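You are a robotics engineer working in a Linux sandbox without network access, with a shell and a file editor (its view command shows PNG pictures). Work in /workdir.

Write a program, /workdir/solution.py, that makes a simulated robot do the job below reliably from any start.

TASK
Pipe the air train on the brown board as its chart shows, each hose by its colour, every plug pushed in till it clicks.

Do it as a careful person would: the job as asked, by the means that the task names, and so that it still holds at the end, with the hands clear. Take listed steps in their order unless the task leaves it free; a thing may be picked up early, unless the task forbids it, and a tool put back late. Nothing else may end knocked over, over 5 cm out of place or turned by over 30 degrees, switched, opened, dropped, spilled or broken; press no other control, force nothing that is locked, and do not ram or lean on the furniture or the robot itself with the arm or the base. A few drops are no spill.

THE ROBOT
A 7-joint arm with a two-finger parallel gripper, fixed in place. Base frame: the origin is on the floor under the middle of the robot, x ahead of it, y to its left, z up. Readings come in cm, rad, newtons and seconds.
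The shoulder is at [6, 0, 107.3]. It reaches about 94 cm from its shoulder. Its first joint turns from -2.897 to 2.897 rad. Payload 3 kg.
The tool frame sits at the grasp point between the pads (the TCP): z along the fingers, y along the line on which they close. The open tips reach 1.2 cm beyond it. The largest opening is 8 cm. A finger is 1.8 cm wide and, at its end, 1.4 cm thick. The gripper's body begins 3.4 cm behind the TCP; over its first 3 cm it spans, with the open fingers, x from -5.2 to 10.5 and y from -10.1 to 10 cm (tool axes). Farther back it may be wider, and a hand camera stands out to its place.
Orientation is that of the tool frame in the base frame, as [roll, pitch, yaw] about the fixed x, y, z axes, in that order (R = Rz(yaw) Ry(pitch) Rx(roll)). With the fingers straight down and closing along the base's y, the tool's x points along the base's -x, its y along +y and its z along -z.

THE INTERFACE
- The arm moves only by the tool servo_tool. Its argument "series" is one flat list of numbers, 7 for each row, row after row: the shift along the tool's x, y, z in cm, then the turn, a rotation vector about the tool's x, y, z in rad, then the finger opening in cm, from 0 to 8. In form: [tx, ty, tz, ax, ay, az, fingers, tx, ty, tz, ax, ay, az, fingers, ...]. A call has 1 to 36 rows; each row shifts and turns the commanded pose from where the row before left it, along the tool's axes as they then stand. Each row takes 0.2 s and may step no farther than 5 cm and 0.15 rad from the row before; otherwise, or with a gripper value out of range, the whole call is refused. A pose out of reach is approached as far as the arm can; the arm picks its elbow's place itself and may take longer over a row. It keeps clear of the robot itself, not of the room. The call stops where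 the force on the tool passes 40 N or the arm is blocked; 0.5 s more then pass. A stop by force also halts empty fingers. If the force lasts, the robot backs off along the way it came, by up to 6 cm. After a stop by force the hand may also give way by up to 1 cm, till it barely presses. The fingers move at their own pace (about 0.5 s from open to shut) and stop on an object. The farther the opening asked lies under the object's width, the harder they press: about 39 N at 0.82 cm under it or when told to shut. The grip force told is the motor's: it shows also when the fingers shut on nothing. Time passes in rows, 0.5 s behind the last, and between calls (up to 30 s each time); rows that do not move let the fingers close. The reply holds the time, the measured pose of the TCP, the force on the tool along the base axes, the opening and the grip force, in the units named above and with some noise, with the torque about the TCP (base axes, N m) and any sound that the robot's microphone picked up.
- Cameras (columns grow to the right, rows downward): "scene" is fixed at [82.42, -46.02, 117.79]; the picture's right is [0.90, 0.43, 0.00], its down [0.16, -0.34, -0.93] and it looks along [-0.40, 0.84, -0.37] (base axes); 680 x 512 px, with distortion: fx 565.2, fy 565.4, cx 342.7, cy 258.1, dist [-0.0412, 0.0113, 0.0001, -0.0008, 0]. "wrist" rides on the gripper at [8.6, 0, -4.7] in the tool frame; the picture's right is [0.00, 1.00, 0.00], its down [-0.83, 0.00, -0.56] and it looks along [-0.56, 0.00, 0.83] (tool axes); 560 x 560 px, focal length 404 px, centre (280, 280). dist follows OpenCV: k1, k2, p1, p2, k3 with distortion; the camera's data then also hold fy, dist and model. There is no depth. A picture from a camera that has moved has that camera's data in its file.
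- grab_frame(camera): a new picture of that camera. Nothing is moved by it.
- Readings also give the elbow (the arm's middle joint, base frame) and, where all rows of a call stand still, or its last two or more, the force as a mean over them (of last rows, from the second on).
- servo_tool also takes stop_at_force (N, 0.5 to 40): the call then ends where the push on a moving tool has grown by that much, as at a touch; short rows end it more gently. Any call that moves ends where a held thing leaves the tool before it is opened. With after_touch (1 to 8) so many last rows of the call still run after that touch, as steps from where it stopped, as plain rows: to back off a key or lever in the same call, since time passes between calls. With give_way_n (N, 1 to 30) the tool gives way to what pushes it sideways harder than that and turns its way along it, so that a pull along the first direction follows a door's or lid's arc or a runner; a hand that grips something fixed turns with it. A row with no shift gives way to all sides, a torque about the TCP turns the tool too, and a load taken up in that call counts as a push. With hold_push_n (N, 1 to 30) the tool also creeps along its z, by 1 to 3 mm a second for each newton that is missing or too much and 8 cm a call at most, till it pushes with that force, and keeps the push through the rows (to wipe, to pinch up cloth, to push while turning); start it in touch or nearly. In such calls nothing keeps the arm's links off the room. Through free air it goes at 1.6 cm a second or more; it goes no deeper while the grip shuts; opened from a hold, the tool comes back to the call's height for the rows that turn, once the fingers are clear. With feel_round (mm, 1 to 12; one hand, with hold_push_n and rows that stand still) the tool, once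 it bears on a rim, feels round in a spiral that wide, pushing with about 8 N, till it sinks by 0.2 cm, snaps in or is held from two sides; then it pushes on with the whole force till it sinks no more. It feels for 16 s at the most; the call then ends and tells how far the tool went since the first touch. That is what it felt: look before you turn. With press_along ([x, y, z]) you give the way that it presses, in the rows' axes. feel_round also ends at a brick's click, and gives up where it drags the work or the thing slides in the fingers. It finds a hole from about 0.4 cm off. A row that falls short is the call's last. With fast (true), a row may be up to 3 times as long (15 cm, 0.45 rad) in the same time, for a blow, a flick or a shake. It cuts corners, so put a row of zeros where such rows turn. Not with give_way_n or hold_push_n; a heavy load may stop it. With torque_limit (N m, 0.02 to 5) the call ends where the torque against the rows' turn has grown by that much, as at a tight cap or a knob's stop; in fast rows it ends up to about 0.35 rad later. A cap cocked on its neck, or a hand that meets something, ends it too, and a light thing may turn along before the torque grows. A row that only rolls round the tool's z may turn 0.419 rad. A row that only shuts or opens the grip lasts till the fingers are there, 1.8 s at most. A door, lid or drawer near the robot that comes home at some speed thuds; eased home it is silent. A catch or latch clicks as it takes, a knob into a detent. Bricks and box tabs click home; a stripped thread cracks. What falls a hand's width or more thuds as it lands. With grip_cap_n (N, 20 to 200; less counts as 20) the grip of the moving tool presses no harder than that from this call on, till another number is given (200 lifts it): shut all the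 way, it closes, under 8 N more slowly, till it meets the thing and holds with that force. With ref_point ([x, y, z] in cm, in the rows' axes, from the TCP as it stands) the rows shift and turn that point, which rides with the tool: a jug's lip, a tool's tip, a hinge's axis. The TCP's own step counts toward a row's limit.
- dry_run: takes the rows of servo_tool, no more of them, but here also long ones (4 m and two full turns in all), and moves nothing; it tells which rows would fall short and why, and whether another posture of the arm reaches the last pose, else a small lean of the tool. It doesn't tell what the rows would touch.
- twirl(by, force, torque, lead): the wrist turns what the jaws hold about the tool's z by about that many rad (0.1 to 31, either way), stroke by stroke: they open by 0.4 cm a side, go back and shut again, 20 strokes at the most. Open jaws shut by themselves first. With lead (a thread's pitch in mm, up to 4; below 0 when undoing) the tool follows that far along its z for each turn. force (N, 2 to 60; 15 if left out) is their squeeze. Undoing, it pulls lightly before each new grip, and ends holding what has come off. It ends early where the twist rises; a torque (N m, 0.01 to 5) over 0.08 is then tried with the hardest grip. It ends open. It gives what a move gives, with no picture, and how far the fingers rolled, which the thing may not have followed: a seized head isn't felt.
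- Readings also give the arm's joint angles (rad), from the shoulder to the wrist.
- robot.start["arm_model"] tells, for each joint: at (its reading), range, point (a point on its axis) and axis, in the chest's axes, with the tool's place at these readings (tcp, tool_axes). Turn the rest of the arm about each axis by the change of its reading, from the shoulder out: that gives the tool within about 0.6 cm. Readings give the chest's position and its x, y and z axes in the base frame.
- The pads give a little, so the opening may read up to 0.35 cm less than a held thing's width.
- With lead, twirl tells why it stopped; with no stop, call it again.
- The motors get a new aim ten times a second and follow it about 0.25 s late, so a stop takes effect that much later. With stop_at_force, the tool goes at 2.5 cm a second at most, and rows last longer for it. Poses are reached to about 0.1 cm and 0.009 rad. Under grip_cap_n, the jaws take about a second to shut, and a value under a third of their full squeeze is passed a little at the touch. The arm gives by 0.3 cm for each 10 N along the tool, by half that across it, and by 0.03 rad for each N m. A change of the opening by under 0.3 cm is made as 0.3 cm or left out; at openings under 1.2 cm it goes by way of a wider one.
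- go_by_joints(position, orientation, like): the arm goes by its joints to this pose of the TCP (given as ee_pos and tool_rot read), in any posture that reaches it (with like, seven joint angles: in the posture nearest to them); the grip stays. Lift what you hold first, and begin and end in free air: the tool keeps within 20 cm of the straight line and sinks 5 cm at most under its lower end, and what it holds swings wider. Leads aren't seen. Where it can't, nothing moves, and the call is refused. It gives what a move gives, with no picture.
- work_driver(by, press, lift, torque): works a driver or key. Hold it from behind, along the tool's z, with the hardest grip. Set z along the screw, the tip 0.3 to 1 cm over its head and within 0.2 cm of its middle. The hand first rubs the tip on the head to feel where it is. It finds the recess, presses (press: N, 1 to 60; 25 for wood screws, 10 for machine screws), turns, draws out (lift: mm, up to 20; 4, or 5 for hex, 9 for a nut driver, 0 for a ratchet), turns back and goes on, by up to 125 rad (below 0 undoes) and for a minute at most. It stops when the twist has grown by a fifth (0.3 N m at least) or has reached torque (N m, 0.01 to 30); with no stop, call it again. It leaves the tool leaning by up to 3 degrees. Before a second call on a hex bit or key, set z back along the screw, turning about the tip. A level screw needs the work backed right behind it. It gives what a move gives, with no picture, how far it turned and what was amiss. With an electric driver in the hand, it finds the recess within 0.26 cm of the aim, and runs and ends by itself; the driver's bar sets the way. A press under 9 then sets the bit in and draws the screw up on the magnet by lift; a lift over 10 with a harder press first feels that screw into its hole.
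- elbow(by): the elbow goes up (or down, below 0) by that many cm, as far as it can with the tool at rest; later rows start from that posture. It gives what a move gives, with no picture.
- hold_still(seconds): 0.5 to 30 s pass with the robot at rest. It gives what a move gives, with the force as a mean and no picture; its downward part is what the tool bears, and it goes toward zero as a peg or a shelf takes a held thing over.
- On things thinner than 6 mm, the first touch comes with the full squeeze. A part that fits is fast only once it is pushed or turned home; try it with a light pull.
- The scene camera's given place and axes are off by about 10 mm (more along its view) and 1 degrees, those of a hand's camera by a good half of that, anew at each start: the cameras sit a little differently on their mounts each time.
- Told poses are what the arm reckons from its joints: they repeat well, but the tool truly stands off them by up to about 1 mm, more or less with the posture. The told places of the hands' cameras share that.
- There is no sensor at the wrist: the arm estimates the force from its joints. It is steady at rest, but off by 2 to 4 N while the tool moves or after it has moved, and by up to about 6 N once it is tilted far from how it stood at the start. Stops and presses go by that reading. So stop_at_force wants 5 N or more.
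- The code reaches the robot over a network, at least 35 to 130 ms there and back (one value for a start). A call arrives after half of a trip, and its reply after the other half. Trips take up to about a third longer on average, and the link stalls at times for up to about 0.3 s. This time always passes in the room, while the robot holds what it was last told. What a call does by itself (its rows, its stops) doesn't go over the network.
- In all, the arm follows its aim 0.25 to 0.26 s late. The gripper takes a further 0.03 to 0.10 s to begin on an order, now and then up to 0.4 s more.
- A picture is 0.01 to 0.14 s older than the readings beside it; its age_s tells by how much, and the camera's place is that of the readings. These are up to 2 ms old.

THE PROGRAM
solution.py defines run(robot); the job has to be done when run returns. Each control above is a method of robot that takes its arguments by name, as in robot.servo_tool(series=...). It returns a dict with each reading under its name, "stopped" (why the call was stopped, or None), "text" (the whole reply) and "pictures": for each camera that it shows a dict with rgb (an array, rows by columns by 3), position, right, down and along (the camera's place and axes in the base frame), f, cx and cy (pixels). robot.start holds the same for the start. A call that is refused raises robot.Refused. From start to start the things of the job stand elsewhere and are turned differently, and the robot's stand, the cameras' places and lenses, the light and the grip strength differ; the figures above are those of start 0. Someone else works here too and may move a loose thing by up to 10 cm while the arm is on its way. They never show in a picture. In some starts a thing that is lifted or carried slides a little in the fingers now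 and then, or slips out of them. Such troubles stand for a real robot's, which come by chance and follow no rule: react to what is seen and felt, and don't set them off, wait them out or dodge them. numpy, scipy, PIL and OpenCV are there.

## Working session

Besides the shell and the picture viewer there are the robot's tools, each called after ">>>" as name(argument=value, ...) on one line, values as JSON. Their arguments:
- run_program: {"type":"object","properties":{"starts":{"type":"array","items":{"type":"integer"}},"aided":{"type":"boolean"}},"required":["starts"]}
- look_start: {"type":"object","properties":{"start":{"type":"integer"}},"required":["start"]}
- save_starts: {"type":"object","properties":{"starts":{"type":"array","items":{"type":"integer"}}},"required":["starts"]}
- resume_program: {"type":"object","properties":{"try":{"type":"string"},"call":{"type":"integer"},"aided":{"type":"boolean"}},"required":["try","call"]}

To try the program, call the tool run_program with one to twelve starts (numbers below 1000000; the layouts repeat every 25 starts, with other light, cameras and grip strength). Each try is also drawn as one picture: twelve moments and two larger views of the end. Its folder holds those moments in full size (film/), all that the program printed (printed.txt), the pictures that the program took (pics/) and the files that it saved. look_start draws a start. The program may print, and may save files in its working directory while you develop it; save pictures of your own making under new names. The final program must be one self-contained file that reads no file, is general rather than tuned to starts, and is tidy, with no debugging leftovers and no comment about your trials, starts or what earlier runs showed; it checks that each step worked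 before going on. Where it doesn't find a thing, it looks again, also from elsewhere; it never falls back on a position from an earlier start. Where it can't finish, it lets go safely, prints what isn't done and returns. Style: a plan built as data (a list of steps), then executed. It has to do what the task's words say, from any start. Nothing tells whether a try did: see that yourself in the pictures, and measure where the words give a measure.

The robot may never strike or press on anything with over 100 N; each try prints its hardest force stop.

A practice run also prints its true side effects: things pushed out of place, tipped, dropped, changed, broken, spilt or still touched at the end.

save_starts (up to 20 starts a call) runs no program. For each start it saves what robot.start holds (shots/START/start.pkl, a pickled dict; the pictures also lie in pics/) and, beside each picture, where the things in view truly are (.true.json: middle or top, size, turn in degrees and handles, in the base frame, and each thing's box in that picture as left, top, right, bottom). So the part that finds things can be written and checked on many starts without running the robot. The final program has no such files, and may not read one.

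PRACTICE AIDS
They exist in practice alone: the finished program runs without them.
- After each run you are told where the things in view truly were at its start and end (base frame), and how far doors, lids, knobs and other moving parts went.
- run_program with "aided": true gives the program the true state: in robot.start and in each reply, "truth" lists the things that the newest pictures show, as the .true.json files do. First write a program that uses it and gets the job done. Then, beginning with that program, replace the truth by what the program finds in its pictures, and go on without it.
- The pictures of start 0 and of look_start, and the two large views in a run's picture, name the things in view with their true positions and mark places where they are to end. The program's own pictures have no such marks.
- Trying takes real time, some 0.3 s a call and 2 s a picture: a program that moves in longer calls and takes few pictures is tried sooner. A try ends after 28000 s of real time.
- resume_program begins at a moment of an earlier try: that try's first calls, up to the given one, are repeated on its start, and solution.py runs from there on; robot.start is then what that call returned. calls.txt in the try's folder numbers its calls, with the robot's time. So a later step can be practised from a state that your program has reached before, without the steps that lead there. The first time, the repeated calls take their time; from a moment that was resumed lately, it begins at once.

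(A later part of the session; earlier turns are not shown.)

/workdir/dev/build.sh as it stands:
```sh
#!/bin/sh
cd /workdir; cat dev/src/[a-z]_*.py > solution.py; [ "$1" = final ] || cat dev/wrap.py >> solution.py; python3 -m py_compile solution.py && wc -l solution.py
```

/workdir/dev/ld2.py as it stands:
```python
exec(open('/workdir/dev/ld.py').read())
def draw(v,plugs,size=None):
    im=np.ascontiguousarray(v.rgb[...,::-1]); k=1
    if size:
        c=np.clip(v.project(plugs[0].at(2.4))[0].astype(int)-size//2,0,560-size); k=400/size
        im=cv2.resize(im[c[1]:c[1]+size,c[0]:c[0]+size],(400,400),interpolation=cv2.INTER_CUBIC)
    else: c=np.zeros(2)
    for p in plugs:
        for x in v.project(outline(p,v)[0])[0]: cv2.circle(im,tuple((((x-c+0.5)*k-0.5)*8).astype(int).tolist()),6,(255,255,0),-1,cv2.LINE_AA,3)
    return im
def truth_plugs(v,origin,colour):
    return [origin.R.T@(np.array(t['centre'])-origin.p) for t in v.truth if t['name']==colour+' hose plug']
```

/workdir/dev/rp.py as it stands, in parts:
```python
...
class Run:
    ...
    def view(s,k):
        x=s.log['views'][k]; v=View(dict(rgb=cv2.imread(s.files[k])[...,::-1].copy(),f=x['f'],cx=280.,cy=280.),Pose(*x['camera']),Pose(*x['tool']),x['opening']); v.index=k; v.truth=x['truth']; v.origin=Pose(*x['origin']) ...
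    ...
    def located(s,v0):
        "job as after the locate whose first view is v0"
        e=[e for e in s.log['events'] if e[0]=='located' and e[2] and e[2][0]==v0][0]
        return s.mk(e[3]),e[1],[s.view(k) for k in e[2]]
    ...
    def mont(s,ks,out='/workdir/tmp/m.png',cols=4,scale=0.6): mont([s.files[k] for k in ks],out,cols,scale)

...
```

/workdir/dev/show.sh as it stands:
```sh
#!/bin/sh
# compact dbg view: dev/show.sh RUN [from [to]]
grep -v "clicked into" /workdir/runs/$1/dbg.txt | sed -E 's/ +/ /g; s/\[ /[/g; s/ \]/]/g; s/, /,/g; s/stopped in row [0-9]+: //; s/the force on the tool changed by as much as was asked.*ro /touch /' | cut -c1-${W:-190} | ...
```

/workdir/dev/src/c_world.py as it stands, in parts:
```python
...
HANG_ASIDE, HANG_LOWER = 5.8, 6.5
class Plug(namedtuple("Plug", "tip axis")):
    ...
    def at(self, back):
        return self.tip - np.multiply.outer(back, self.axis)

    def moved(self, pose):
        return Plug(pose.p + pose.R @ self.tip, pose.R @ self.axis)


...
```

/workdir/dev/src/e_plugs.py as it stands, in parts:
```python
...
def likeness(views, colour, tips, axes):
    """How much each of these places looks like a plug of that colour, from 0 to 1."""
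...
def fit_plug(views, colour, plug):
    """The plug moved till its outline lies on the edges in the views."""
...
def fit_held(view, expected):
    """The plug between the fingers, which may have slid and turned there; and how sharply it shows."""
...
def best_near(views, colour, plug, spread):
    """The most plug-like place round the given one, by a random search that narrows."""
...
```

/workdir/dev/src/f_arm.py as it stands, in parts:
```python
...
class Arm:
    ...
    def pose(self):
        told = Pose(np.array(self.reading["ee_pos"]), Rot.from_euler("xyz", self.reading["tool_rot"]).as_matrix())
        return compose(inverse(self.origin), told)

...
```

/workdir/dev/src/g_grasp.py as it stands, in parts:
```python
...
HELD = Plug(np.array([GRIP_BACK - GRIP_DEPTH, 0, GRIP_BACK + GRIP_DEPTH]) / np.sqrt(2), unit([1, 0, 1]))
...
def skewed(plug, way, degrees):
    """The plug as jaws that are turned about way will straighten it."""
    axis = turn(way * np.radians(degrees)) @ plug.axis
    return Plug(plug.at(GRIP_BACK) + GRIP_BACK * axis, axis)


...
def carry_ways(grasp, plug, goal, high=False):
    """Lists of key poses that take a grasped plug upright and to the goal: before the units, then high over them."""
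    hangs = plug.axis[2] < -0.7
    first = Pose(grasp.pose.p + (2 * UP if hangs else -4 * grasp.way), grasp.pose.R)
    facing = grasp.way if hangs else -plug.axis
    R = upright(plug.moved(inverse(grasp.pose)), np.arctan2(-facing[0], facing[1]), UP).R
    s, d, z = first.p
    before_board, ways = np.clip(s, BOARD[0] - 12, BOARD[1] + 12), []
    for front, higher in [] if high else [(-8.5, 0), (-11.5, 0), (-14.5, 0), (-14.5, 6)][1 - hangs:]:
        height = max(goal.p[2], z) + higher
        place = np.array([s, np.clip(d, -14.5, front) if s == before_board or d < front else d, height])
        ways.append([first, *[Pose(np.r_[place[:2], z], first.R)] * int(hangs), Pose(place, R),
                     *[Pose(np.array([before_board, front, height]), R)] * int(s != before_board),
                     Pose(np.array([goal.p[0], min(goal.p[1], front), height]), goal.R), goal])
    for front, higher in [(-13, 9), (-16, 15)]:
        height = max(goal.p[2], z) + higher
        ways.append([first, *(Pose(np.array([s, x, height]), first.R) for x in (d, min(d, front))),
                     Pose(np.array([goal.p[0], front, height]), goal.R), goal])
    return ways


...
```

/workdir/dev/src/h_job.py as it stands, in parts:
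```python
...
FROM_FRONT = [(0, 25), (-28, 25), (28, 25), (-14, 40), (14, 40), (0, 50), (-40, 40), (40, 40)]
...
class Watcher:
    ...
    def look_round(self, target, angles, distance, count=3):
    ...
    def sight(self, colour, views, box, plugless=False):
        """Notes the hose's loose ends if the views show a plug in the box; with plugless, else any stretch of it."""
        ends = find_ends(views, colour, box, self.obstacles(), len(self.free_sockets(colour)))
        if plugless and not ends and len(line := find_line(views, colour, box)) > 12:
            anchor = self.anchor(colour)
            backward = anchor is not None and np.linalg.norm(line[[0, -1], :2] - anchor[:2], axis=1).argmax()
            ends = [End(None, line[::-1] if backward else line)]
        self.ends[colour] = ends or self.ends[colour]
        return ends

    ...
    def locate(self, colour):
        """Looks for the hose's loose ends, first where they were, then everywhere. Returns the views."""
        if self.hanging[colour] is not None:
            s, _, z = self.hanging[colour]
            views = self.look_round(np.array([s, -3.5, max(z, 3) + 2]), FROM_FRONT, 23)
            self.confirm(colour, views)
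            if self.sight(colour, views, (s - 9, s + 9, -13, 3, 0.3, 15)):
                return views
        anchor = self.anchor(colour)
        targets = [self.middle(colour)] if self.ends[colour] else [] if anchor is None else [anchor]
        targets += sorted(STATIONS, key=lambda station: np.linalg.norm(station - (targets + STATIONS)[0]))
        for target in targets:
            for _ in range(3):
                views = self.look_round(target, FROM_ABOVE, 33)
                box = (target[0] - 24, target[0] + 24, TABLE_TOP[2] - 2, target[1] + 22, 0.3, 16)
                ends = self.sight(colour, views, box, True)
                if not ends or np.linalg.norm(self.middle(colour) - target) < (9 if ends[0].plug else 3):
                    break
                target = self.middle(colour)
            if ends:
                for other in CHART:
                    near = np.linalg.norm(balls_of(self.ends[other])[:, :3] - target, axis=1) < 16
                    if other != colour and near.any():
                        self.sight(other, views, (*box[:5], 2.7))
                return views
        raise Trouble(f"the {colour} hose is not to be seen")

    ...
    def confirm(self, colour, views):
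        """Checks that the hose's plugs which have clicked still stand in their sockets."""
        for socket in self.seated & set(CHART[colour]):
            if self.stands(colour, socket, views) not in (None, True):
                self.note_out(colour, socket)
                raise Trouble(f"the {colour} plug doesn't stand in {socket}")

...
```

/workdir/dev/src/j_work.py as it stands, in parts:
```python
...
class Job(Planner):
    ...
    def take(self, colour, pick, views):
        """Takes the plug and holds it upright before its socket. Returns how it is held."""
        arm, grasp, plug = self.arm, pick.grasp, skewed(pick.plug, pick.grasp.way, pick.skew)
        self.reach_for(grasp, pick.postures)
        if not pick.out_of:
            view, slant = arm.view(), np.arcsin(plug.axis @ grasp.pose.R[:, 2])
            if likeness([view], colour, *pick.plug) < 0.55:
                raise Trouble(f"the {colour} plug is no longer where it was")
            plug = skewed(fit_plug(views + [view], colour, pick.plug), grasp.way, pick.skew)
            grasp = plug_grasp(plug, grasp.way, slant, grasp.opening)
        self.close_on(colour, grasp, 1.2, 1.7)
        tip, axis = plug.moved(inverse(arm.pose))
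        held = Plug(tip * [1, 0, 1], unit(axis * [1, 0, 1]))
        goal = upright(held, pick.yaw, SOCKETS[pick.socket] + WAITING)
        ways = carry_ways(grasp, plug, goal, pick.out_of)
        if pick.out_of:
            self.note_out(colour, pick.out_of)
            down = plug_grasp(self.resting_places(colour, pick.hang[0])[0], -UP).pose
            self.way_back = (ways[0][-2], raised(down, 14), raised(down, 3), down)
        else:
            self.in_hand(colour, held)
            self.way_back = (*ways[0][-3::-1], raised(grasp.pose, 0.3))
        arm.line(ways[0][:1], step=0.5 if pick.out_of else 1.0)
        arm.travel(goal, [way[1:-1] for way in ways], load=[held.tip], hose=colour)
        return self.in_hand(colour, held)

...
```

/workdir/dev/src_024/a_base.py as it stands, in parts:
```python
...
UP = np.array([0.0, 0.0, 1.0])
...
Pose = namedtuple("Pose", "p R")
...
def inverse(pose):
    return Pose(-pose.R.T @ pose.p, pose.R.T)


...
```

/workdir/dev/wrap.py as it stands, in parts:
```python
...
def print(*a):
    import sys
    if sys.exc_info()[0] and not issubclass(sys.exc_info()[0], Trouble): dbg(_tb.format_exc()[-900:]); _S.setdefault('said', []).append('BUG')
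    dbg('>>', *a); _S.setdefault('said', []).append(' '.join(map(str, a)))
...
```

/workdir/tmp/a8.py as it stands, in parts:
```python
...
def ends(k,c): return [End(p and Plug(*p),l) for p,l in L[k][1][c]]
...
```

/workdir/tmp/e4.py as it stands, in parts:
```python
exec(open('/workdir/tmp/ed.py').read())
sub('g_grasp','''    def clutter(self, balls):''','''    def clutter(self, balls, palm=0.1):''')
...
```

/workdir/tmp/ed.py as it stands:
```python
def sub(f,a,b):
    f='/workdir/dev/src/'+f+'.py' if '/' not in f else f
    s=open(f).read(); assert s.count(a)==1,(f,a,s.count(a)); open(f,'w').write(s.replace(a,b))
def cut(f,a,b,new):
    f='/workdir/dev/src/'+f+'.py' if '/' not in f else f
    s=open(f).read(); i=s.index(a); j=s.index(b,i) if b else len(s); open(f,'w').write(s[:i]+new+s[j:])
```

```bash
cd /workdir; cp -r dev/src dev/src_026; for s in 0 4; do echo == $s; W=210 dev/show.sh 026_start$s | grep -v refused | grep -v '^ '; done
```

```text
== 0
[33 #29 v9] board [35.23 50.43 74.09] shoulder [15.01 -56.32 33.21] mount [0.22 0.27 -0.7]
[60 #54 v17] survey {'red': [(True,38),(True,38)],'yellow': [(True,38),(True,38)],'green': [(True,38),(True,38)],'blue': [(True,38),(True,38)],'black': [(True,38)]} {('blue','green')}
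[88 #65 v20] located red [17,18,19] (([13.4,-17.9,0.7],[1.0,0.09,-0.0]),38,[5.8,-6.4]) (([13.8,-13.1,0.7],[0.99,0.11,-0.03]),38,[-6.1,-5.2]) err [0.1,0.1]
[88 #65 v20] pick [13.76 -13.07 0.72] way [-0.04 0.1 -0.99] skew 0 slant 45 3.4 room 0.9 hose 1.08 FOAM IN 50 [-6.09 0. -5.17] 1s
[128 #93 v24] into FOAM IN depths [0.45 1.48] off [0.02 -0.11]
[153 #111 v27] located red [24,25,26] (([21.2,-3.8,5.6],[0.16,0.19,-0.97]),17,np.False_) err [0.1]
[153 #111 v27] pick [21.2 -3.82 5.59] way [-0.13 0.98 0.17] skew 16 slant 45 3.4 room 0.6 hose 0.68 FLOW OUT -10 1s
[194 #139 v30] held change [0.21 -0.09 0.24] th 44.8>44.8 (44.9) sharp 39 w 1.38
[206 #147 v31] into FLOW OUT depths [0.47 1.44] off [0. -0.01]
[222 #160 v34] located yellow [31,32,33] (([21.4,-15.4,0.8],[-0.96,-0.27,-0.03]),38,[-6.4,-5.8]) (([20.8,-10.6,0.8],[-0.96,-0.27,-0.03]),38,[5.7,-6.5]) err [0.2,0.2]
[222 #160 v34] pick [21.35 -15.37 0.78] way [-0. 0.11 -0.99] skew 0 slant 45 3.4 room 0.5 hose 1.02 FOAM OUT 50 [-6.38 0. -5.83] 1s
[263 #187 v38] into FOAM OUT depths [0.49 1.47] off [0.04 -0.01]
[282 #202 v41] located yellow [38,39,40] (([25.3,-3.9,5.9],[0.17,0.2,-0.97]),38,np.False_) err [0.1]
[282 #202 v41] pick [25.25 -3.86 5.87] way [-0.24 0.96 0.15] skew 0 slant 45 3.4 room 0.3 hose 0.37 TRAP IN 10 0s
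[317 #228 v45] into TRAP IN depths [0.51 1.43] off [-0.01 0.11]
[333 #241 v48] located green [45,46,47] (([53.8,-6.1,0.9],[0.26,-0.96,0.13]),38,[-3.3,-5.2]) (([57.7,-5.0,0.8],[0.77,-0.64,-0.06]),30,[5.8,-6.5]) err [0.1,0.1]
[333 #241 v48] pick [57.68 -4.98 0.83] way [0.02 0.12 -0.99] skew -16 slant 45 3.4 room 1.5 hose 0.56 METER IN 0 [5.8 0. -6.5] 1s
[380 #274 v52] into METER IN depths [0.45 0.83 1.04 1.79] off [-0.08 0.2]
[396 #286 v55] located green [52,53,54] (([40.5,5.0,2.6],[-0.15,-0.17,-0.97]),19,np.False_) err [0.1]
[396 #286 v55] RESEAT [40.5 5.05 2.59] ('METER IN',array([-0.5 ,0.87,0.]),array([5.02,-2.9 ,-6.5]),'METER IN','0',array([41.32,-2.9 ,3.6])) 1s
[406 #292 v55] ! servo_tool ['heard: pop'] [1.1,2.6,0.4] w 1.43
[433 #308 v57] into METER IN depths [0.46 0.89 0.94 1.53] off [0.01 0.2]
[448 #320 v60] located green [57,58,59] (([42.3,1.4,2.8],[-0.26,-0.08,-0.96]),38,np.False_) err [0.1]
[448 #320 v60] pick [42.29 1.41 2.76] way [-0.8 0.57 0.17] skew -24 slant 59 3.4 room 0.6 hose 0.39 TRAP OUT 0 1s
[469 #337 v63] held change [0.16 0.05 0.27] th 58.9>58.9 (59.8) sharp 39 w 1.38
[485 #348 v64] into TRAP OUT depths [-0. 0. 0.79 0.79 1.34] off [-0.05 -0.13]
[506 #365 v67] located blue [64,65,66] (([52.0,-1.5,0.8],[-0.26,-0.97,-0.03]),38,[-7.6,-6.8]) (([43.6,3.2,0.8],[-0.56,-0.83,-0.01]),38,[8.5,-7.0]) err [0.2,0.2]
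[506 #365 v67] MOVE arc -2 [52.11 -1.21 0.85] z [0.01 0.03 -1.] by [1.73 -11.39 0.] turn 6 top 5 2s
[538 #389 v71] located blue [68,69,70] (([53.4,-12.7,0.8],[-0.41,-0.91,0.0]),38,[-8.5,-7.7]) (([43.3,1.4,0.9],[-0.98,-0.19,-0.06]),38,[8.5,-6.1]) err [0.2,0.4] truth [[53.4,-12.7,0.6],[43.1,1.6,0.6]]
[538 #389 v71] pick [53.43 -12.71 0.78] way [-0. -0. -1.] skew 0 slant 45 3.4 room 1.2 hose 0.62 DRYER OUT 50 [-8.5 0. -7.72] 1s
[565 #409 v74] held change [0.28 -0.03 -0.23] th 44.9>38.2 (38.2) sharp 35 w 1.38
[583 #420 v75] into DRYER OUT depths [0.24 0.45 0.96 1.07 1.44] off [0.05 0.02]
[618 #448 v81] located blue [78,79,80] (([16.9,-3.2,9.7],[-0.14,-0.35,-0.93]),38,np.False_) err [0.6] truth [[12.4,0.0,12.1],[17.0,-2.9,10.2]]
[618 #448 v81] pick [16.9 -3.21 9.66] way [-0.05 0.94 -0.35] skew 0 slant 45 2.4 room 0.3 hose 0.26 FLOW IN 0 1s
[633 #460 v83] >> pipe the blue hose: the blue plug doesn't sit right in the fingers
[663 #487 v89] located blue [86,87,88] (([17.0,-3.2,9.6],[-0.15,-0.33,-0.93]),38,np.False_) err [0.6] truth [[12.4,0.0,12.1],[17.0,-2.9,10.2]]
[663 #487 v89] pick [16.98 -3.19 9.63] way [-0.05 0.94 -0.33] skew 0 slant 45 2.4 room 0.3 hose 0.44 FLOW IN 0 1s
[677 #498 v91] >> pipe the blue hose: the blue plug doesn't sit right in the fingers
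[708 #526 v97] located blue [94,95,96] (([17.1,-3.0,10.3],[-0.13,-0.35,-0.93]),38,np.False_) err [0.2]
[708 #526 v97] pick [17.12 -2.97 10.33] way [-0.05 0.94 -0.35] skew 0 slant 45 2.4 room 0.6 hose 0.24 FLOW IN 0 1s
[741 #552 v101] into FLOW IN depths [0.46 1.45] off [0.02 0.02]
[758 #566 v104] located black [101,102,103] (([-22.7,-9.9,0.7],[0.06,-1.0,0.03]),38,[8.5,-6.7]) err [0.2]
[758 #566 v104] pick [-22.7 -9.89 0.72] way [0.11 -0.02 -0.99] skew 0 slant 45 3.4 room 1.1 hose 0.54 DRYER IN 0 0s
[798 #596 v108] into DRYER IN depths [0.49 1.06 1.48] off [0. -0.05]
[893 #665 v123] >> all nine plugs are in
== 4
[41 #34 v9] board [31.82 47.08 74.04] shoulder [15.03 -51.58 33.26] mount [-0.08 0.49 0.89]
[78 #62 v17] survey {'red': [(True,38),(True,38)],'yellow': [(True,38),(True,38)],'green': [(True,38),(True,38)],'blue': [(True,38),(True,38)],'black': [(True,38)]} {('green','blue')}
[103 #72 v20] located red [17,18,19] (([4.1,-16.0,0.7],[0.91,-0.42,-0.03]),38,[4.5,-5.7]) (([6.9,-12.0,0.7],[0.91,-0.41,-0.05]),38,[-7.2,-6.8]) err [0.2,0.2]
[103 #72 v20] pick [4.08 -15.97 0.69] way [0.02 0.11 -0.99] skew -8 slant 45 3.4 room 0.9 hose 0.97 FOAM IN -40 [4.46 0. -5.65] 1s
[140 #95 v23] held change [0.35 -0.01 -0.21] th 45.2>43.7 (41.9) sharp 37 w 1.4
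[144 #98 v24] held change [0.41 -0.02 -0.48] th 43.7>30.4 (30.4) sharp 35 w 1.4
[156 #106 v24] into FOAM IN depths [-0.03 0.27 0.74 0.73 1.27] off [0.17 -0.07]
[176 #121 v27] located red [24,25,26] (([29.3,-3.5,7.0],[-0.18,0.12,-0.98]),14,np.False_) err [0.1]
[176 #121 v27] pick [29.33 -3.52 7.] way [-0.08 0.99 0.14] skew 0 slant 45 2.4 room 0.7 hose 0.59 FLOW OUT -10 1s
[196 #134 v29] ! servo_tool [] the force on the tool passed its limit at 40 N (the readings are from after the stop); the c [-1.3,-1.9,-1.8] w 1.4
[205 #141 v30] held change [0.56 -0.07 -0.03] th 45.0>40.0 (40.0) sharp 33 w 1.4
[223 #152 v31] into FLOW OUT depths [0.07 0.18 0.88 0.88 1.44] off [-0.01 -0.25]
[240 #165 v34] located yellow [31,32,33] (([16.0,-9.3,0.8],[-0.97,-0.25,-0.03]),38,[6.5,-7.2]) (([16.6,-14.1,0.7],[-0.96,-0.26,-0.03]),38,[-5.5,-4.9]) err [0.2,0.2]
[240 #165 v34] pick [16.59 -14.08 0.72] way [0.03 0.01 -1.] skew 16 slant 45 3.4 room 0.6 hose 0.70 FOAM OUT 50 [-5.51 0. -4.92] 1s
[281 #192 v38] held change [0.16 0. -0.19] th 43.9>36.8 (36.8) sharp 34 w 1.4
[290 #198 v38] into FOAM OUT depths [0.25 0.73 1.43] off [-0.03 -0.08]
[308 #212 v41] located yellow [38,39,40] (([25.0,-3.9,8.5],[0.18,0.14,-0.97]),13,np.False_) err [0.2]
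[308 #212 v41] pick [25.04 -3.91 8.52] way [-0.02 0.99 0.13] skew 8 slant 45 3.4 room 0.2 hose 0.37 TRAP IN 10 0s
[338 #233 v45] held change [0.22 0.06 -0.13] th 46.3>44.3 (42.7) sharp 31 w 1.4
[353 #241 v45] into TRAP IN depths [0.1 0.11 0.9 0.88 1.4] off [0.04 -0.22]
[374 #257 v48] located blue [45,46,47] (([49.2,-13.9,0.7],[-0.36,-0.93,-0.02]),38,[-6.4,-4.8]) (([45.0,-10.9,0.6],[-0.38,-0.92,0.02]),38,[6.1,-6.7]) err [0.2,0.3]
[374 #257 v48] pick [49.15 -13.89 0.67] way [0.01 0.02 -1.] skew 0 slant 45 3.4 room 1.3 hose 0.43 DRYER OUT 50 [-6.38 0. -4.8] 1s
[416 #285 v52] into DRYER OUT depths [0.2 0.47 1. 1.42] off [-0.07 -0.08]
[487 #337 v64] located blue [61,62,63] (None,48,None) err [] truth [[12.4,-0.3,12.1],[17.4,-6.9,5.0]]
[487 #337 v64] RESEAT [7.7 -4.31 7.3] ('DRYER OUT',array([0.,1.,0.]),array([-4.7 ,-4.31,-4.8]),'DRYER OUT','30',array([10.01,-5.91,7.3])) 1s
[507 #348 v64] ! servo_tool ['heard: pop'] [-0.9,0.1,-0.7] w 1.48
[532 #365 v66] into DRYER OUT depths [0.19 0.57 1.4] off [-0.16 -0.09]
[586 #404 v75] located blue [72,73,74] (([18.3,-4.8,6.1],[0.03,-0.39,-0.92]),23,np.False_) err [0.3]
[586 #404 v75] pick [18.29 -4.77 6.12] way [0.01 0.92 -0.39] skew 0 slant 45 3.4 room 0.8 hose 0.74 FLOW IN -10 0s
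[605 #417 v77] >> pipe the blue hose: the blue plug doesn't sit right in the fingers
[660 #458 v86] located blue [83,84,85] (None,53,None) err [] truth [[12.4,-0.3,12.1],[18.7,-4.9,6.2]]
[660 #458 v86] RESEAT [10.01 -5.91 7.3] ('DRYER OUT',array([0.,1.,0.]),array([-2.39,-5.91,-4.8]),'DRYER OUT','30',array([12.79,-6.37,7.3])) 2s
[681 #470 v86] ! servo_tool ['heard: pop'] [1.3,-1.2,0.2] w 1.48
[706 #487 v88] into DRYER OUT depths [0.17 0.45 1.39] off [-0.16 -0.11]
[731 #504 v91] located blue [88,89,90] (([6.3,-6.6,4.8],[0.22,-0.49,-0.84]),38,np.False_) err [0.3]
[731 #504 v91] pick [6.34 -6.64 4.76] way [0.13 0.87 -0.48] skew 0 slant 45 3.4 room 1.2 hose 0.77 FLOW IN -10 1s
[758 #525 v94] held change [0.21 -0.05 -0.19] th 44.8>44.8 (43.6) sharp 34 w 1.4
[777 #536 v95] into FLOW IN depths [0.05 0.05 0.77 0.77 1.43] off [-0.01 -0.28]
[830 #579 v107] located green [104,105,106] (([21.0,-13.2,1.0],[-0.13,-0.92,-0.37]),27,[-5.8,-6.5]) (([17.5,-14.0,1.4],[-0.08,-0.82,-0.56]),33,np.False_) err [0.2,0.2]
[830 #579 v107] pick [17.49 -14.01 1.4] way [0.05 0.56 -0.83] skew 0 slant 40 2.4 room 2.0 hose 0.41 METER IN 0 [5.8 0. -6.5] 1s
[868 #605 v111] into METER IN depths [0.21 0.7 1.38] off [-0.05 -0.12]
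[886 #619 v114] located green [111,112,113] (([40.7,4.7,5.0],[-0.16,-0.22,-0.96]),38,np.False_) err [0.5] truth [[36.3,-0.2,10.1],[40.7,4.2,5.1]]
[886 #619 v114] RESEAT [40.67 4.68 5.04] ('METER IN',array([-0.5 ,0.87,0.]),array([5.02,-2.9 ,-6.5]),'METER IN','0',array([41.32,-2.9 ,3.6])) 1s
[899 #626 v114] ! servo_tool ['heard: pop'] [-0.3,-0.8,-0.4] w 1.48
[931 #645 v116] into METER IN depths [0.12 0.17 0.82 0.81 0.84 0.93 1.45] off [0.08 -0.09]
[949 #659 v119] located green [116,117,118] (([42.6,0.5,3.3],[-0.25,-0.04,-0.97]),38,np.False_) err [0.2]
[949 #659 v119] pick [42.55 0.46 3.33] way [-0.63 0.77 0.13] skew -24 slant 54 3.4 room 0.4 hose 0.57 TRAP OUT 0 1s
[972 #676 v122] held change [0.26 0.01 0.32] th 53.8>50.7 (49.9) sharp 38 w 1.4
[985 #685 v123] into TRAP OUT depths [0.09 0.64 1.39] off [0.1 -0.12]
[1004 #699 v126] located black [123,124,125] (([-23.3,-14.2,0.6],[-0.13,-0.99,0.03]),38,[8.5,-6.0]) err [0.2]
[1004 #699 v126] pick [-23.3 -14.21 0.65] way [-0. -0.03 -1.] skew 0 slant 40 3.4 room 1.6 hose 0.97 DRYER IN 0 2s
[1037 #722 v130] held change [-0.3 -0. 0.22] th 40.2>46.5 (46.5) sharp 34 w 1.4
[1052 #730 v130] into DRYER IN depths [0.14 0.7 0.84 0.89 1.38] off [-0.09 0.02]
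[1141 #794 v145] >> all nine plugs are in
```

```bash
cd /workdir && cat > tmp/v5.py <<'E'
exec(open('/workdir/dev/rp.py').read())
A=Run('026_start0'); B=Run('026_start4')
mont([A.files[k] for k in (75,79,81,82)]+[B.files[k] for k in (27,28,75,76)],'/workdir/tmp/m.png',4,0.7)
for R,c,k in [(A,'blue',82),(A,'blue',90),(B,'blue',76)]:
    v=R.view(k); p,s=fit_held(v,HELD.moved(v.tool)); h=p.moved(inverse(v.tool)); print(h,s,h.tip@h.axis,likeness([v],c,*p),[ (x-v.tool.p)@v.tool.R for x in truth_plugs(v,v.origin,c)],HELD.at(2.4))
E
python tmp/v5.py; sed -n 130,137p runs/026_start4/calls.txt | cut -c1-200
```

```text
Plug(tip=array([ 1.02, -0.06,  2.72]), axis=array([0.64, 0.  , 0.77])) 32.66494 2.7407960004548326 [0.91] [array([-3.58,  4.82,  1.07]), array([-0.37, -0.06,  0.92])] [0.07 0.   1.27]
Plug(tip=array([ 0.87, -0.1 ,  2.66]), axis=array([ 0.63, -0.02,  0.78])) 32.732628 2.6148795831806804 [0.83] [array([-3.63,  4.9 ,  1.16]), array([-0.47,  0.03,  0.77])] [0.07 0.   1.27]
Plug(tip=array([ 1.63, -0.06,  3.1 ]), axis=array([0.68, 0.01, 0.74])) 19.908854 3.3897012180100665 [0.48] [array([-6.26,  5.8 , -2.84]), array([ 0.18, -0.13,  1.27])] [0.07 0.   1.27]
130 193.5 s servo_tool
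131 194.5 s servo_tool
132 195.8 s hold_still
133 195.9 s grab_frame
134 197.6 s servo_tool
135 198.7 s go_by_joints
136 199.8 s go_by_joints
137 201.5 s go_by_joints
```

View /workdir/tmp/m.png

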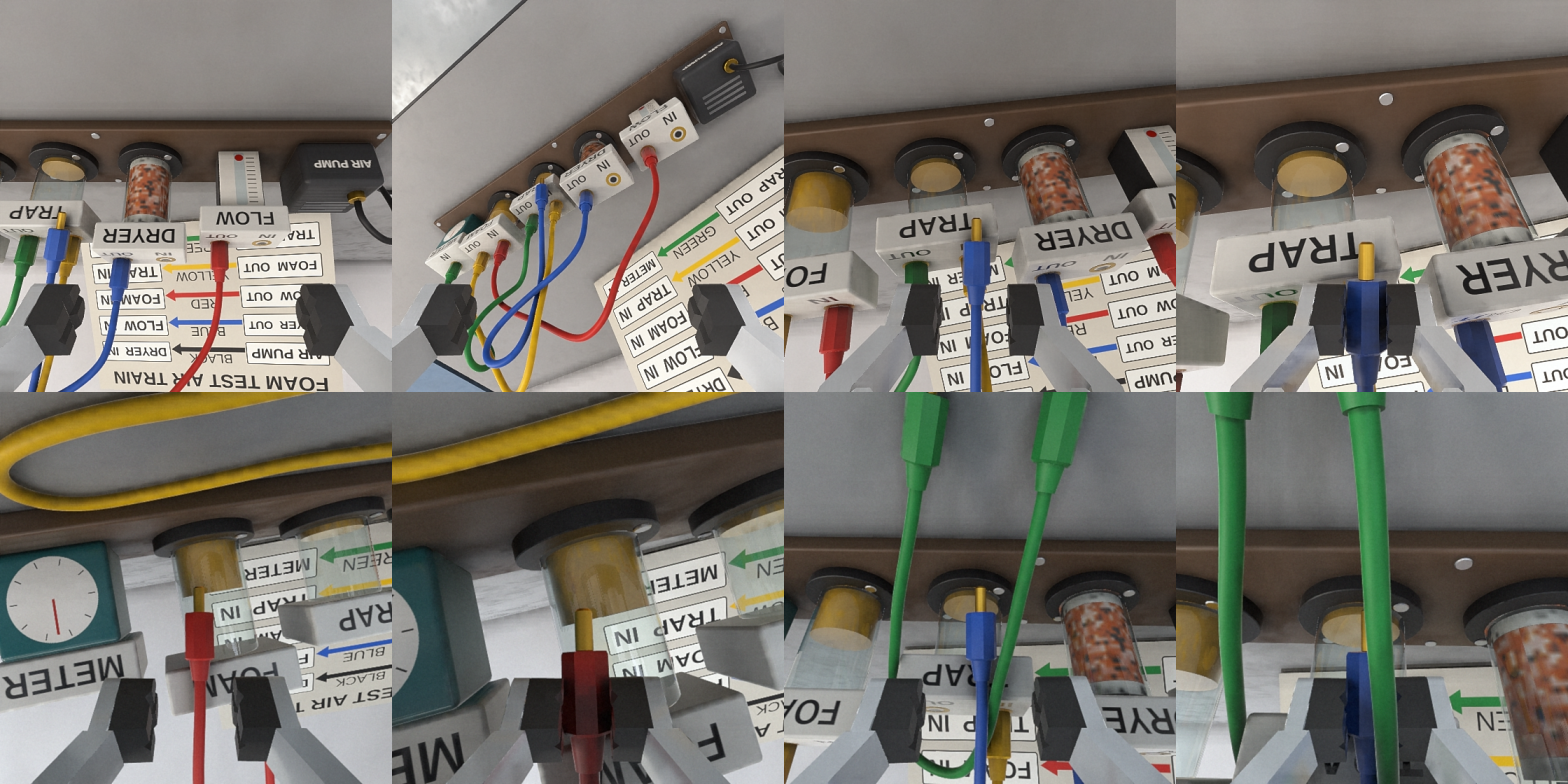

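```bash
cd /workdir && for s in 8 14 2 3; do echo == $s; W=170 dev/show.sh 026_start$s | grep -v refused | grep -v '^ ' | grep -v 'located \(red\|yellow\|black\)' | grep -v 'pick.*\(FOAM\|FLOW OUT\|TRAP IN\|DRYER IN\)' ; done
```

```text
== 8
[33 #29 v9] board [35.24 50.39 74.03] shoulder [15. -56.29 33.25] mount [0.15 -0.45 0.41]
[64 #54 v17] survey {'red': [(True,38),(True,38)],'yellow': [(True,38),(True,38)],'green': [(True,38),(True,38)],'blue': [(True,38),(True,38)],'black': [(True,38)]} set()
[120 #84 v23] held change [0.2 0.07 0.35] th 45.0>50.1 (50.1) sharp 35 w 1.38
[133 #93 v24] into FOAM IN depths [0.27 0.97 1.63] off [0.06 0.04]
[205 #141 v31] into FLOW OUT depths [0.45 1.48] off [0.01 0.]
[260 #176 v37] held change [0.37 -0.16 0.23] th 44.6>44.6 (43.8) sharp 34 w 1.38
[272 #184 v38] into FOAM OUT depths [0.48 1.5] off [0.13 -0.04]
[325 #224 v45] into TRAP IN depths [0.53 1.47] off [-0.05 0.03]
[341 #237 v48] located green [45,46,47] (([55.9,-12.7,0.8],[0.54,-0.84,0.0]),38,[5.1,-5.8]) (([58.2,-12.4,0.8],[0.37,-0.93,0.01]),38,[-5.6,-5.2]) err [0.1,0.1]
[341 #237 v48] MOVE arc 2 [56.61 -8.46 0.32] z [0. 0. -1.] by [3.91 0.36 -0.] turn 12 top 5 1s
[376 #260 v52] located green [49,50,51] (([62.9,-11.5,0.8],[0.54,-0.84,0.02]),38,[-6.6,-5.7]) (([56.2,-13.9,0.8],[0.37,-0.93,0.01]),38,[6.4,-6.7]) err [0.1,0.1]
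[376 #260 v52] pick [62.89 -11.55 0.75] way [0.01 -0.02 -1.] skew 0 slant 45 3.4 room 1.0 hose 0.33 METER IN 50 [-6.62 0. -5.66] 1s
[414 #287 v56] into METER IN depths [0.45 1.47] off [0.07 0.09]
[432 #301 v59] located green [56,57,58] (([32.1,-4.1,3.7],[0.16,0.22,-0.96]),15,np.False_) err [0.1]
[432 #301 v59] pick [32.07 -4.07 3.71] way [0.07 0.97 0.24] skew 24 slant 59 3.4 room 0.5 hose 0.73 TRAP OUT 0 1s
[457 #319 v62] held change [-0.03 -0.18 0.18] th 58.7>56.8 (55.6) sharp 36 w 1.41
[469 #327 v63] into TRAP OUT depths [0.5 1.47] off [0.05 0.04]
[485 #340 v66] located blue [63,64,65] (([37.7,-16.6,0.8],[-0.63,-0.77,0.1]),38,[-4.9,-6.8]) (([35.1,-16.2,0.7],[-0.51,-0.86,0.09]),38,[5.0,-4.7]) err [0.2,0.1]
[485 #340 v66] MOVE arc 2 [40.59 -13.09 0.32] z [0. 0. -1.] by [17. 5.19 0.] turn 84 top 5 2s
[526 #366 v70] located blue [67,68,69] (([60.1,-11.9,0.9],[0.63,-0.77,0.1]),38,[-8.5,-6.4]) (([40.6,-15.6,0.8],[-0.37,-0.92,0.1]),38,[8.5,-7.8]) err [0.1,0.1]
[526 #366 v70] pick [60.06 -11.86 0.87] way [0.06 -0.07 -1.] skew 0 slant 40 3.4 room 1.1 hose 0.16 DRYER OUT 50 [-8.5 0. -6.44] 1s
[568 #395 v74] into DRYER OUT depths [0.04 0.45 1.01 1.45] off [0.03 0.07]
[590 #412 v77] located blue [74,75,76] (([9.0,-4.5,4.9],[0.18,0.14,-0.97]),15,np.False_) err [0.1]
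[590 #412 v77] pick [8.98 -4.5 4.9] way [-0.03 0.99 0.14] skew -16 slant 45 3.4 room 0.5 hose 0.29 FLOW IN 0 0s
[611 #429 v80] held change [-0.29 0.09 0.52] th 45.2>51.1 (51.1) sharp 38 w 1.41
[623 #437 v81] into FLOW IN depths [0.49 1.47] off [-0.11 0.03]
[679 #478 v88] into DRYER IN depths [0.53 1.48] off [-0.01 0.06]
[780 #547 v103] >> all nine plugs are in
== 14
[35 #30 v9] board [31.71 54.02 73.96] shoulder [20.05 -56.36 33.34] mount [-0.42 -0.14 -0.49]
[64 #55 v17] survey {'red': [(True,38),(True,38)],'yellow': [(True,38),(True,38)],'green': [(True,38),(True,27)],'blue': [(True,38),(True,38)],'black': [(True,38)]} set()
[130 #93 v24] into FOAM IN depths [0.54 1.35] off [-0.02 0.01]
[187 #134 v30] held change [0.26 0.02 0.1] th 44.9>42.3 (41.0) sharp 34 w 1.39
[205 #144 v31] into FLOW OUT depths [0.33 0.94 0.96 1.41] off [0.01 0.07]
[270 #190 v38] into FOAM OUT depths [0.16 0.45 1.35] off [-0.06 0.04]
[324 #230 v44] held change [-0.02 0.16 0.19] th 44.9>47.1 (48.0) sharp 34 w 1.39
[337 #238 v45] into TRAP IN depths [0.34 1.41] off [-0.06 0.07]
[360 #256 v48] located green [45,46,47] (([59.4,5.5,0.7],[0.64,-0.77,0.01]),38,[-6.9,-6.4]) (([53.4,2.2,0.8],[0.55,-0.83,-0.07]),38,[6.6,-7.0]) err [0.0,0.1]
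[360 #256 v48] MOVE arc -2 [59.22 5.74 0.7] z [0.01 -0.01 -1.] by [5.4 -16.03 0.] turn -12 top 5 2s
[395 #278 v52] located green [49,50,51] (([64.4,-10.5,0.8],[0.09,-1.0,0.0]),38,[-8.5,-7.0]) (([51.3,-5.9,0.8],[-0.47,-0.88,-0.03]),38,[8.5,-7.4]) err [0.1,0.1]
[395 #278 v52] pick [64.38 -10.45 0.76] way [0. -0. -1.] skew 0 slant 45 3.4 room 1.2 hose 0.51 METER IN 50 [-8.5 0. -6.98] 0s
[419 #296 v55] held change [-0.13 0.05 0.19] th 45.0>47.5 (48.7) sharp 34 w 1.39
[431 #304 v56] into METER IN depths [0.48 1.38] off [-0.03 0.04]
[449 #318 v59] located green [56,57,58] (([30.7,-3.0,3.6],[0.22,0.12,-0.97]),38,np.False_) err [0.1]
[449 #318 v59] RESEAT [30.72 -3.04 3.63] ('METER IN',array([-0.17,0.98,0.]),array([-6.02,-2.02,-6.47]),'METER IN','40',array([32.44,-5.05,3.63])) 1s
[461 #325 v59] ! servo_tool ['heard: pop'] [-0.3,-0.4,-2.2] w 1.41
[483 #339 v61] into METER IN depths [0.35 1.42] off [-0.04 0.02]
[500 #354 v64] located green [61,62,63] (([33.3,-6.1,2.4],[0.16,0.2,-0.97]),16,np.False_) err [0.1]
[500 #354 v64] pick [33.25 -6.12 2.42] way [-0.52 0.85 0.09] skew 16 slant 54 3.4 room 0.5 hose 0.25 TRAP OUT 0 1s
[524 #372 v67] held change [-0.33 -0.08 0.22] th 54.2>54.2 (55.2) sharp 38 w 1.41
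[538 #381 v68] into TRAP OUT depths [0.4 0.74 1.39] off [0.08 0.07]
[554 #394 v71] located blue [68,69,70] (([46.1,-11.4,1.0],[-0.8,-0.58,0.15]),38,[3.9,-4.0]) (([46.1,-8.9,1.0],[-0.99,-0.12,-0.08]),38,[-3.9,-5.9]) err [0.2,0.3]
[554 #394 v71] pick [46.07 -8.91 0.99] way [0.1 -0.2 -0.98] skew -24 slant 45 3.4 room 0.9 hose 1.18 DRYER OUT 50 [-3.88 0. -5.91] 1s
[586 #417 v74] held change [0.19 0.19 0.36] th 45.0>45.4 (46.3) sharp 38 w 1.36
[602 #427 v75] into DRYER OUT depths [0.22 0.43 0.88 1.38] off [-0.09 0.]
[620 #442 v78] located blue [75,76,77] (([9.1,-4.4,5.2],[0.15,0.14,-0.98]),16,np.False_) err [0.1]
[620 #442 v78] pick [9.08 -4.38 5.24] way [-0.02 0.99 0.14] skew -24 slant 45 3.4 room 0.9 hose 1.13 FLOW IN 0 0s
[641 #459 v81] held change [0.01 0.12 0.44] th 44.6>45.1 (46.9) sharp 38 w 1.39
[655 #468 v82] into FLOW IN depths [0.41 0.73 1.42] off [-0.11 0.01]
[711 #509 v89] into DRYER IN depths [0.42 1.39] off [-0.05 -0.05]
[805 #577 v104] >> all nine plugs are in
== 2
[34 #30 v9] board [42.3 43.51 74.17] shoulder [5.12 -56.42 33.13] mount [-0.32 0.45 -0.21]
[60 #54 v17] survey {'red': [(True,38),(True,38)],'yellow': [(True,38),(True,38)],'green': [(True,38),(True,38)],'blue': [(True,38)],'black': [(True,38)]} {('blue','green
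[116 #86 v23] held change [-0.07 0.11 0.25] th 45.0>45.0 (46.1) sharp 39 w 1.4
[128 #94 v24] into FOAM IN depths [0.49 1.56] off [-0.02 0.03]
[177 #132 v31] into FLOW OUT depths [0.31 1.51] off [0.05 0.01]
[242 #180 v38] into FOAM OUT depths [0.3 0.67 1.49] off [-0.02 -0.01]
[302 #222 v45] into TRAP IN depths [0.13 0.13 0.95 0.95 1.48] off [-0. -0.18]
[316 #234 v48] located green [45,46,47] (([51.1,-13.0,0.7],[0.4,-0.92,-0.0]),38,[0.6,-4.2]) (([46.3,-14.2,0.7],[0.4,-0.92,-0.01]),38,[8.5,-11.6]) err [0.2,0.3]
[316 #234 v48] pick [46.34 -14.21 0.74] way [-0.1 -0.03 -0.99] skew 0 slant 35 3.4 room 2.0 hose 1.37 METER IN 0 [8.48 0. -11.64] 1s
[354 #261 v52] into METER IN depths [0.48 1.49] off [0.05 0.1]
[368 #272 v55] located green [52,53,54] (([43.3,-2.3,2.4],[0.01,-0.13,-0.99]),38,np.False_) err [0.2]
[368 #272 v55] pick [43.28 -2.34 2.43] way [-0.21 0.97 -0.13] skew 0 slant 40 3.4 room 0.4 hose 0.47 TRAP OUT 0 1s
[402 #298 v59] into TRAP OUT depths [0.5 1.3 1.63] off [0.06 -0.2]
[420 #312 v62] located blue [59,60,61] (([49.2,-3.3,0.7],[-0.38,-0.93,0.01]),38,[-6.1,-5.9]) (([45.1,-0.8,0.7],[-0.36,-0.93,0.01]),38,[5.9,-6.5]) err [0.3,0.3]
[420 #312 v62] MOVE arc 3 [51.25 1.82 0.32] z [0.03 0.42 -0.91] by [-2.31 -12.83 0.] turn 0 top 6 4s
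[456 #337 v66] located blue [63,64,65] (([45.7,-15.4,0.7],[0.02,-1.0,-0.01]),38,[4.9,-6.4]) (([48.6,-16.5,0.7],[-0.08,-1.0,-0.0]),38,[-5.7,-4.6]) err [0.3,0.3]
[456 #337 v66] pick [45.66 -15.38 0.73] way [0.1 0.02 -0.99] skew -8 slant 35 2.4 room 2.0 hose 2.00 FLOW IN -20 [4.93 0. -6.43] 2s
[501 #369 v70] into FLOW IN depths [0.4 1.13 1.56] off [0.03 -0.13]
[516 #381 v73] located blue [70,71,72] (([5.1,-3.4,4.1],[-0.18,0.02,-0.98]),38,np.False_) err [0.1]
[516 #381 v73] pick [5.09 -3.37 4.14] way [-0.1 0.99 0.04] skew 0 slant 45 3.4 room 0.7 hose 0.54 DRYER OUT 0 0s
[535 #397 v76] held change [0.47 0.03 0.11] th 44.8>44.8 (44.2) sharp 37 w 1.44
[546 #405 v77] into DRYER OUT depths [0.53 1.54] off [0.04 -0.07]
[599 #445 v84] into DRYER IN depths [0.41 1.51] off [0.01 -0.04]
[688 #510 v99] >> all nine plugs are in
== 3
[32 #29 v9] board [28.11 64.55 73.99] shoulder [30.01 -61.28 33.32] mount [-0.07 -0.47 0.89]
[60 #53 v17] survey {'red': [(True,38),(True,38)],'yellow': [(True,38),(True,38)],'green': [(True,38),(True,38)],'blue': [(True,38),(True,38)],'black': [(True,38)]} set()
[114 #83 v23] held change [0.29 0.1 0.21] th 45.2>47.2 (48.0) sharp 34 w 1.42
[118 #86 v24] held change [-0.13 0. 0.08] th 47.2>50.7 (51.3) sharp 34 w 1.42
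[126 #91 v24] into FOAM IN depths [0.37 1.42] off [-0.04 0.04]
[186 #133 v31] into FLOW OUT depths [0.44 1.03 1.45] off [0.04 -0.05]
[251 #178 v38] into FOAM OUT depths [0.41 1.42] off [0.03 0.1]
[309 #219 v45] into TRAP IN depths [0.46 1.45] off [0.01 0.06]
[332 #238 v48] located green [45,46,47] (([57.0,-12.4,0.8],[0.05,-1.0,-0.0]),38,[-5.9,-6.1]) (([52.2,-11.9,0.8],[0.05,-1.0,-0.01]),38,[5.7,-6.7]) err [0.1,0.2]
[332 #238 v48] pick [57.01 -12.43 0.82] way [-0. 0. -1.] skew 0 slant 45 3.4 room 1.3 hose 0.51 METER IN 50 [-5.9 0. -6.11] 1s
[357 #256 v51] held change [0.07 -0.06 -0.04] th 45.0>43.3 (41.6) sharp 32 w 1.39
[371 #265 v52] into METER IN depths [0.18 0.46 1.4] off [0.02 0.1]
[388 #278 v55] located green [52,53,54] (([31.2,-3.5,5.4],[0.19,0.18,-0.96]),13,np.False_) err [0.1]
[388 #278 v55] pick [31.23 -3.49 5.41] way [0.17 0.96 0.22] skew 0 slant 45 2.4 room 0.3 hose 0.42 TRAP OUT 0 0s
[429 #307 v59] into TRAP OUT depths [0.42 1.05 1.49] off [0.02 0.04]
[451 #324 v62] located blue [59,60,61] (([45.5,-2.8,0.9],[0.29,-0.96,-0.03]),38,[5.9,-6.8]) (([50.3,-2.2,0.8],[0.29,-0.96,-0.02]),38,[-6.5,-5.7]) err [0.2,0.2]
[451 #324 v62] MOVE arc -2 [50.19 -1.9 0.84] z [-0.13 0.42 -0.9] by [7.37 -9.81 0.] turn 6 top 6 2s
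[486 #347 v66] located blue [63,64,65] (([57.7,-12.1,0.7],[0.36,-0.93,0.02]),38,[-8.1,-7.0]) (([45.6,-12.5,0.8],[-0.17,-0.99,-0.0]),38,[8.5,-7.0]) err [0.1,0.1]
[486 #347 v66] pick [57.73 -12.11 0.73] way [0.01 -0.02 -1.] skew 0 slant 45 3.4 room 1.0 hose 0.30 DRYER OUT 50 [-8.08 0. -7.04] 1s
[518 #369 v69] held change [0.33 -0.06 -0.15] th 45.2>45.2 (42.9) sharp 33 w 1.39
[539 #381 v71] held change [-0.23 -0.1 0.23] th 45.2>49.0 (49.0) sharp 32 w 1.42
[549 #387 v71] into DRYER OUT depths [-0.01 0.25 -0.02 0.02 0.38 0.96 1.4] off [0.05 0.02]
[574 #403 v74] located blue [71,72,73] (([7.6,-3.6,5.5],[0.18,0.2,-0.96]),14,np.False_) err [0.2]
[574 #403 v74] pick [7.56 -3.59 5.55] way [-0.04 0.98 0.2] skew 0 slant 45 3.4 room 0.6 hose 0.45 FLOW IN 0 0s
[615 #433 v78] into FLOW IN depths [0.43 1.36] off [-0.02 0.03]
[659 #466 v84] held change [0.28 -0.09 0.21] th 35.1>35.1 (34.2) sharp 35 w 1.39
[671 #474 v85] into DRYER IN depths [0.38 1.35] off [-0.01 0.11]
[738 #529 v100] >> all nine plugs are in
```

```bash
cd /workdir && cat > tmp/e5.py <<'E'
exec(open('/workdir/tmp/ed.py').read())
sub('g_grasp','''    hangs = plug.axis[2] < -0.7
    first = Pose(grasp.pose.p + (2 * UP if hangs else -4 * grasp.way), grasp.pose.R)
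''','''    hangs = plug.axis[2] < -0.7
    # A plug that hangs lower than the units' heads may be caught under one.
    out = -4 * grasp.way if not hangs else 2 * UP if plug.at(2.4)[2] > 9.5 else 0.7 * UP - 2 * grasp.way
    first = Pose(grasp.pose.p + out, grasp.pose.R)
''')
sub('h_job','''            s, _, z = self.hanging[colour]
            views = self.look_round(np.array([s, -3.5, max(z, 3) + 2]), FROM_FRONT, 23)
            self.confirm(colour, views)
            if self.sight(colour, views, (s - 9, s + 9, -13, 3, 0.3, 15)):
                return views
        anchor = self.anchor(colour)
''','''            expected, _, z = self.hanging[colour]
            for s in (expected, anchor[0] + np.copysign(HANG_ASIDE, anchor[0] - expected)):
                views = self.look_round(np.array([s, -3.5, max(z, 3) + 2]), FROM_FRONT, 23)
                self.confirm(colour, views)
                if self.sight(colour, views, (s - 9, s + 9, -13, 3, 0.3, 15)):
                    return views
''')
sub('h_job','''        if self.hanging[colour] is not None:
''','''        anchor = self.anchor(colour)
        if self.hanging[colour] is not None:
''')
sub('j_work','''            plug = skewed(fit_plug(views + [view], colour, pick.plug), grasp.way, pick.skew)
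''','''            plug = fit_plug(views + [view], colour, best_near(views + [view], colour, pick.plug, 0.25))
            plug = skewed(plug, grasp.way, pick.skew)
''')
E
python tmp/e5.py && dev/build.sh && cat > tmp/r2.py <<'E'
exec(open('/workdir/dev/rp.py').read())
np.set_printoptions(precision=2,suppress=True,linewidth=200)
out=[]
for run in ['026_start%d'%k for k in (0,4,8,14,2,3)]:
    R=Run(run); ev=R.log['events']
    for i,e in enumerate(ev):
        if e[0]!='located' or not e[2]: continue
        j,c,views=R.located(e[2][0]); k=e[2][-1]+1
        if k>=len(R.files): continue
        v=R.view(k)
        if v.opening>3.6 or v.opening<2.3: continue
        ps=[x.plug for x in j.ends[c] if x.plug]
        if not ps: continue
        p=min(ps,key=lambda p:np.linalg.norm(p.at(3.35)-v.tool.p)); 
        if not 6<np.linalg.norm(p.at(3.35)-v.tool.p)<7.6: continue
        tr=truth_plugs(v,v.origin,c); 
        if not tr: continue
        a=fit_plug(views+[v],c,p); b=fit_plug(views+[v],c,best_near(views+[v],c,p,0.25))
        err=[min(np.linalg.norm(x.at(2.4)-t) for t in tr) for x in (p,a,b)]
        out.append(err)
        if max(err)>0.33: print(run,k,c,np.array(err),np.degrees(np.arccos(min(1,a.axis@b.axis))))
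print(np.mean(out,0),len(out))
E
python tmp/r2.py
```

```text
1920 solution.py
026_start0 81 blue [0.65 0.65 0.18] 0.26816015845440316
026_start0 89 blue [0.64 0.67 0.12] 2.4380922957650415
026_start4 34 yellow [0.23 0.37 0.37] 0.0033117304172334064
026_start2 20 red [0.28 0.41 0.41] 0.0008463231251624143
[0.17 0.16 0.15] 60
```

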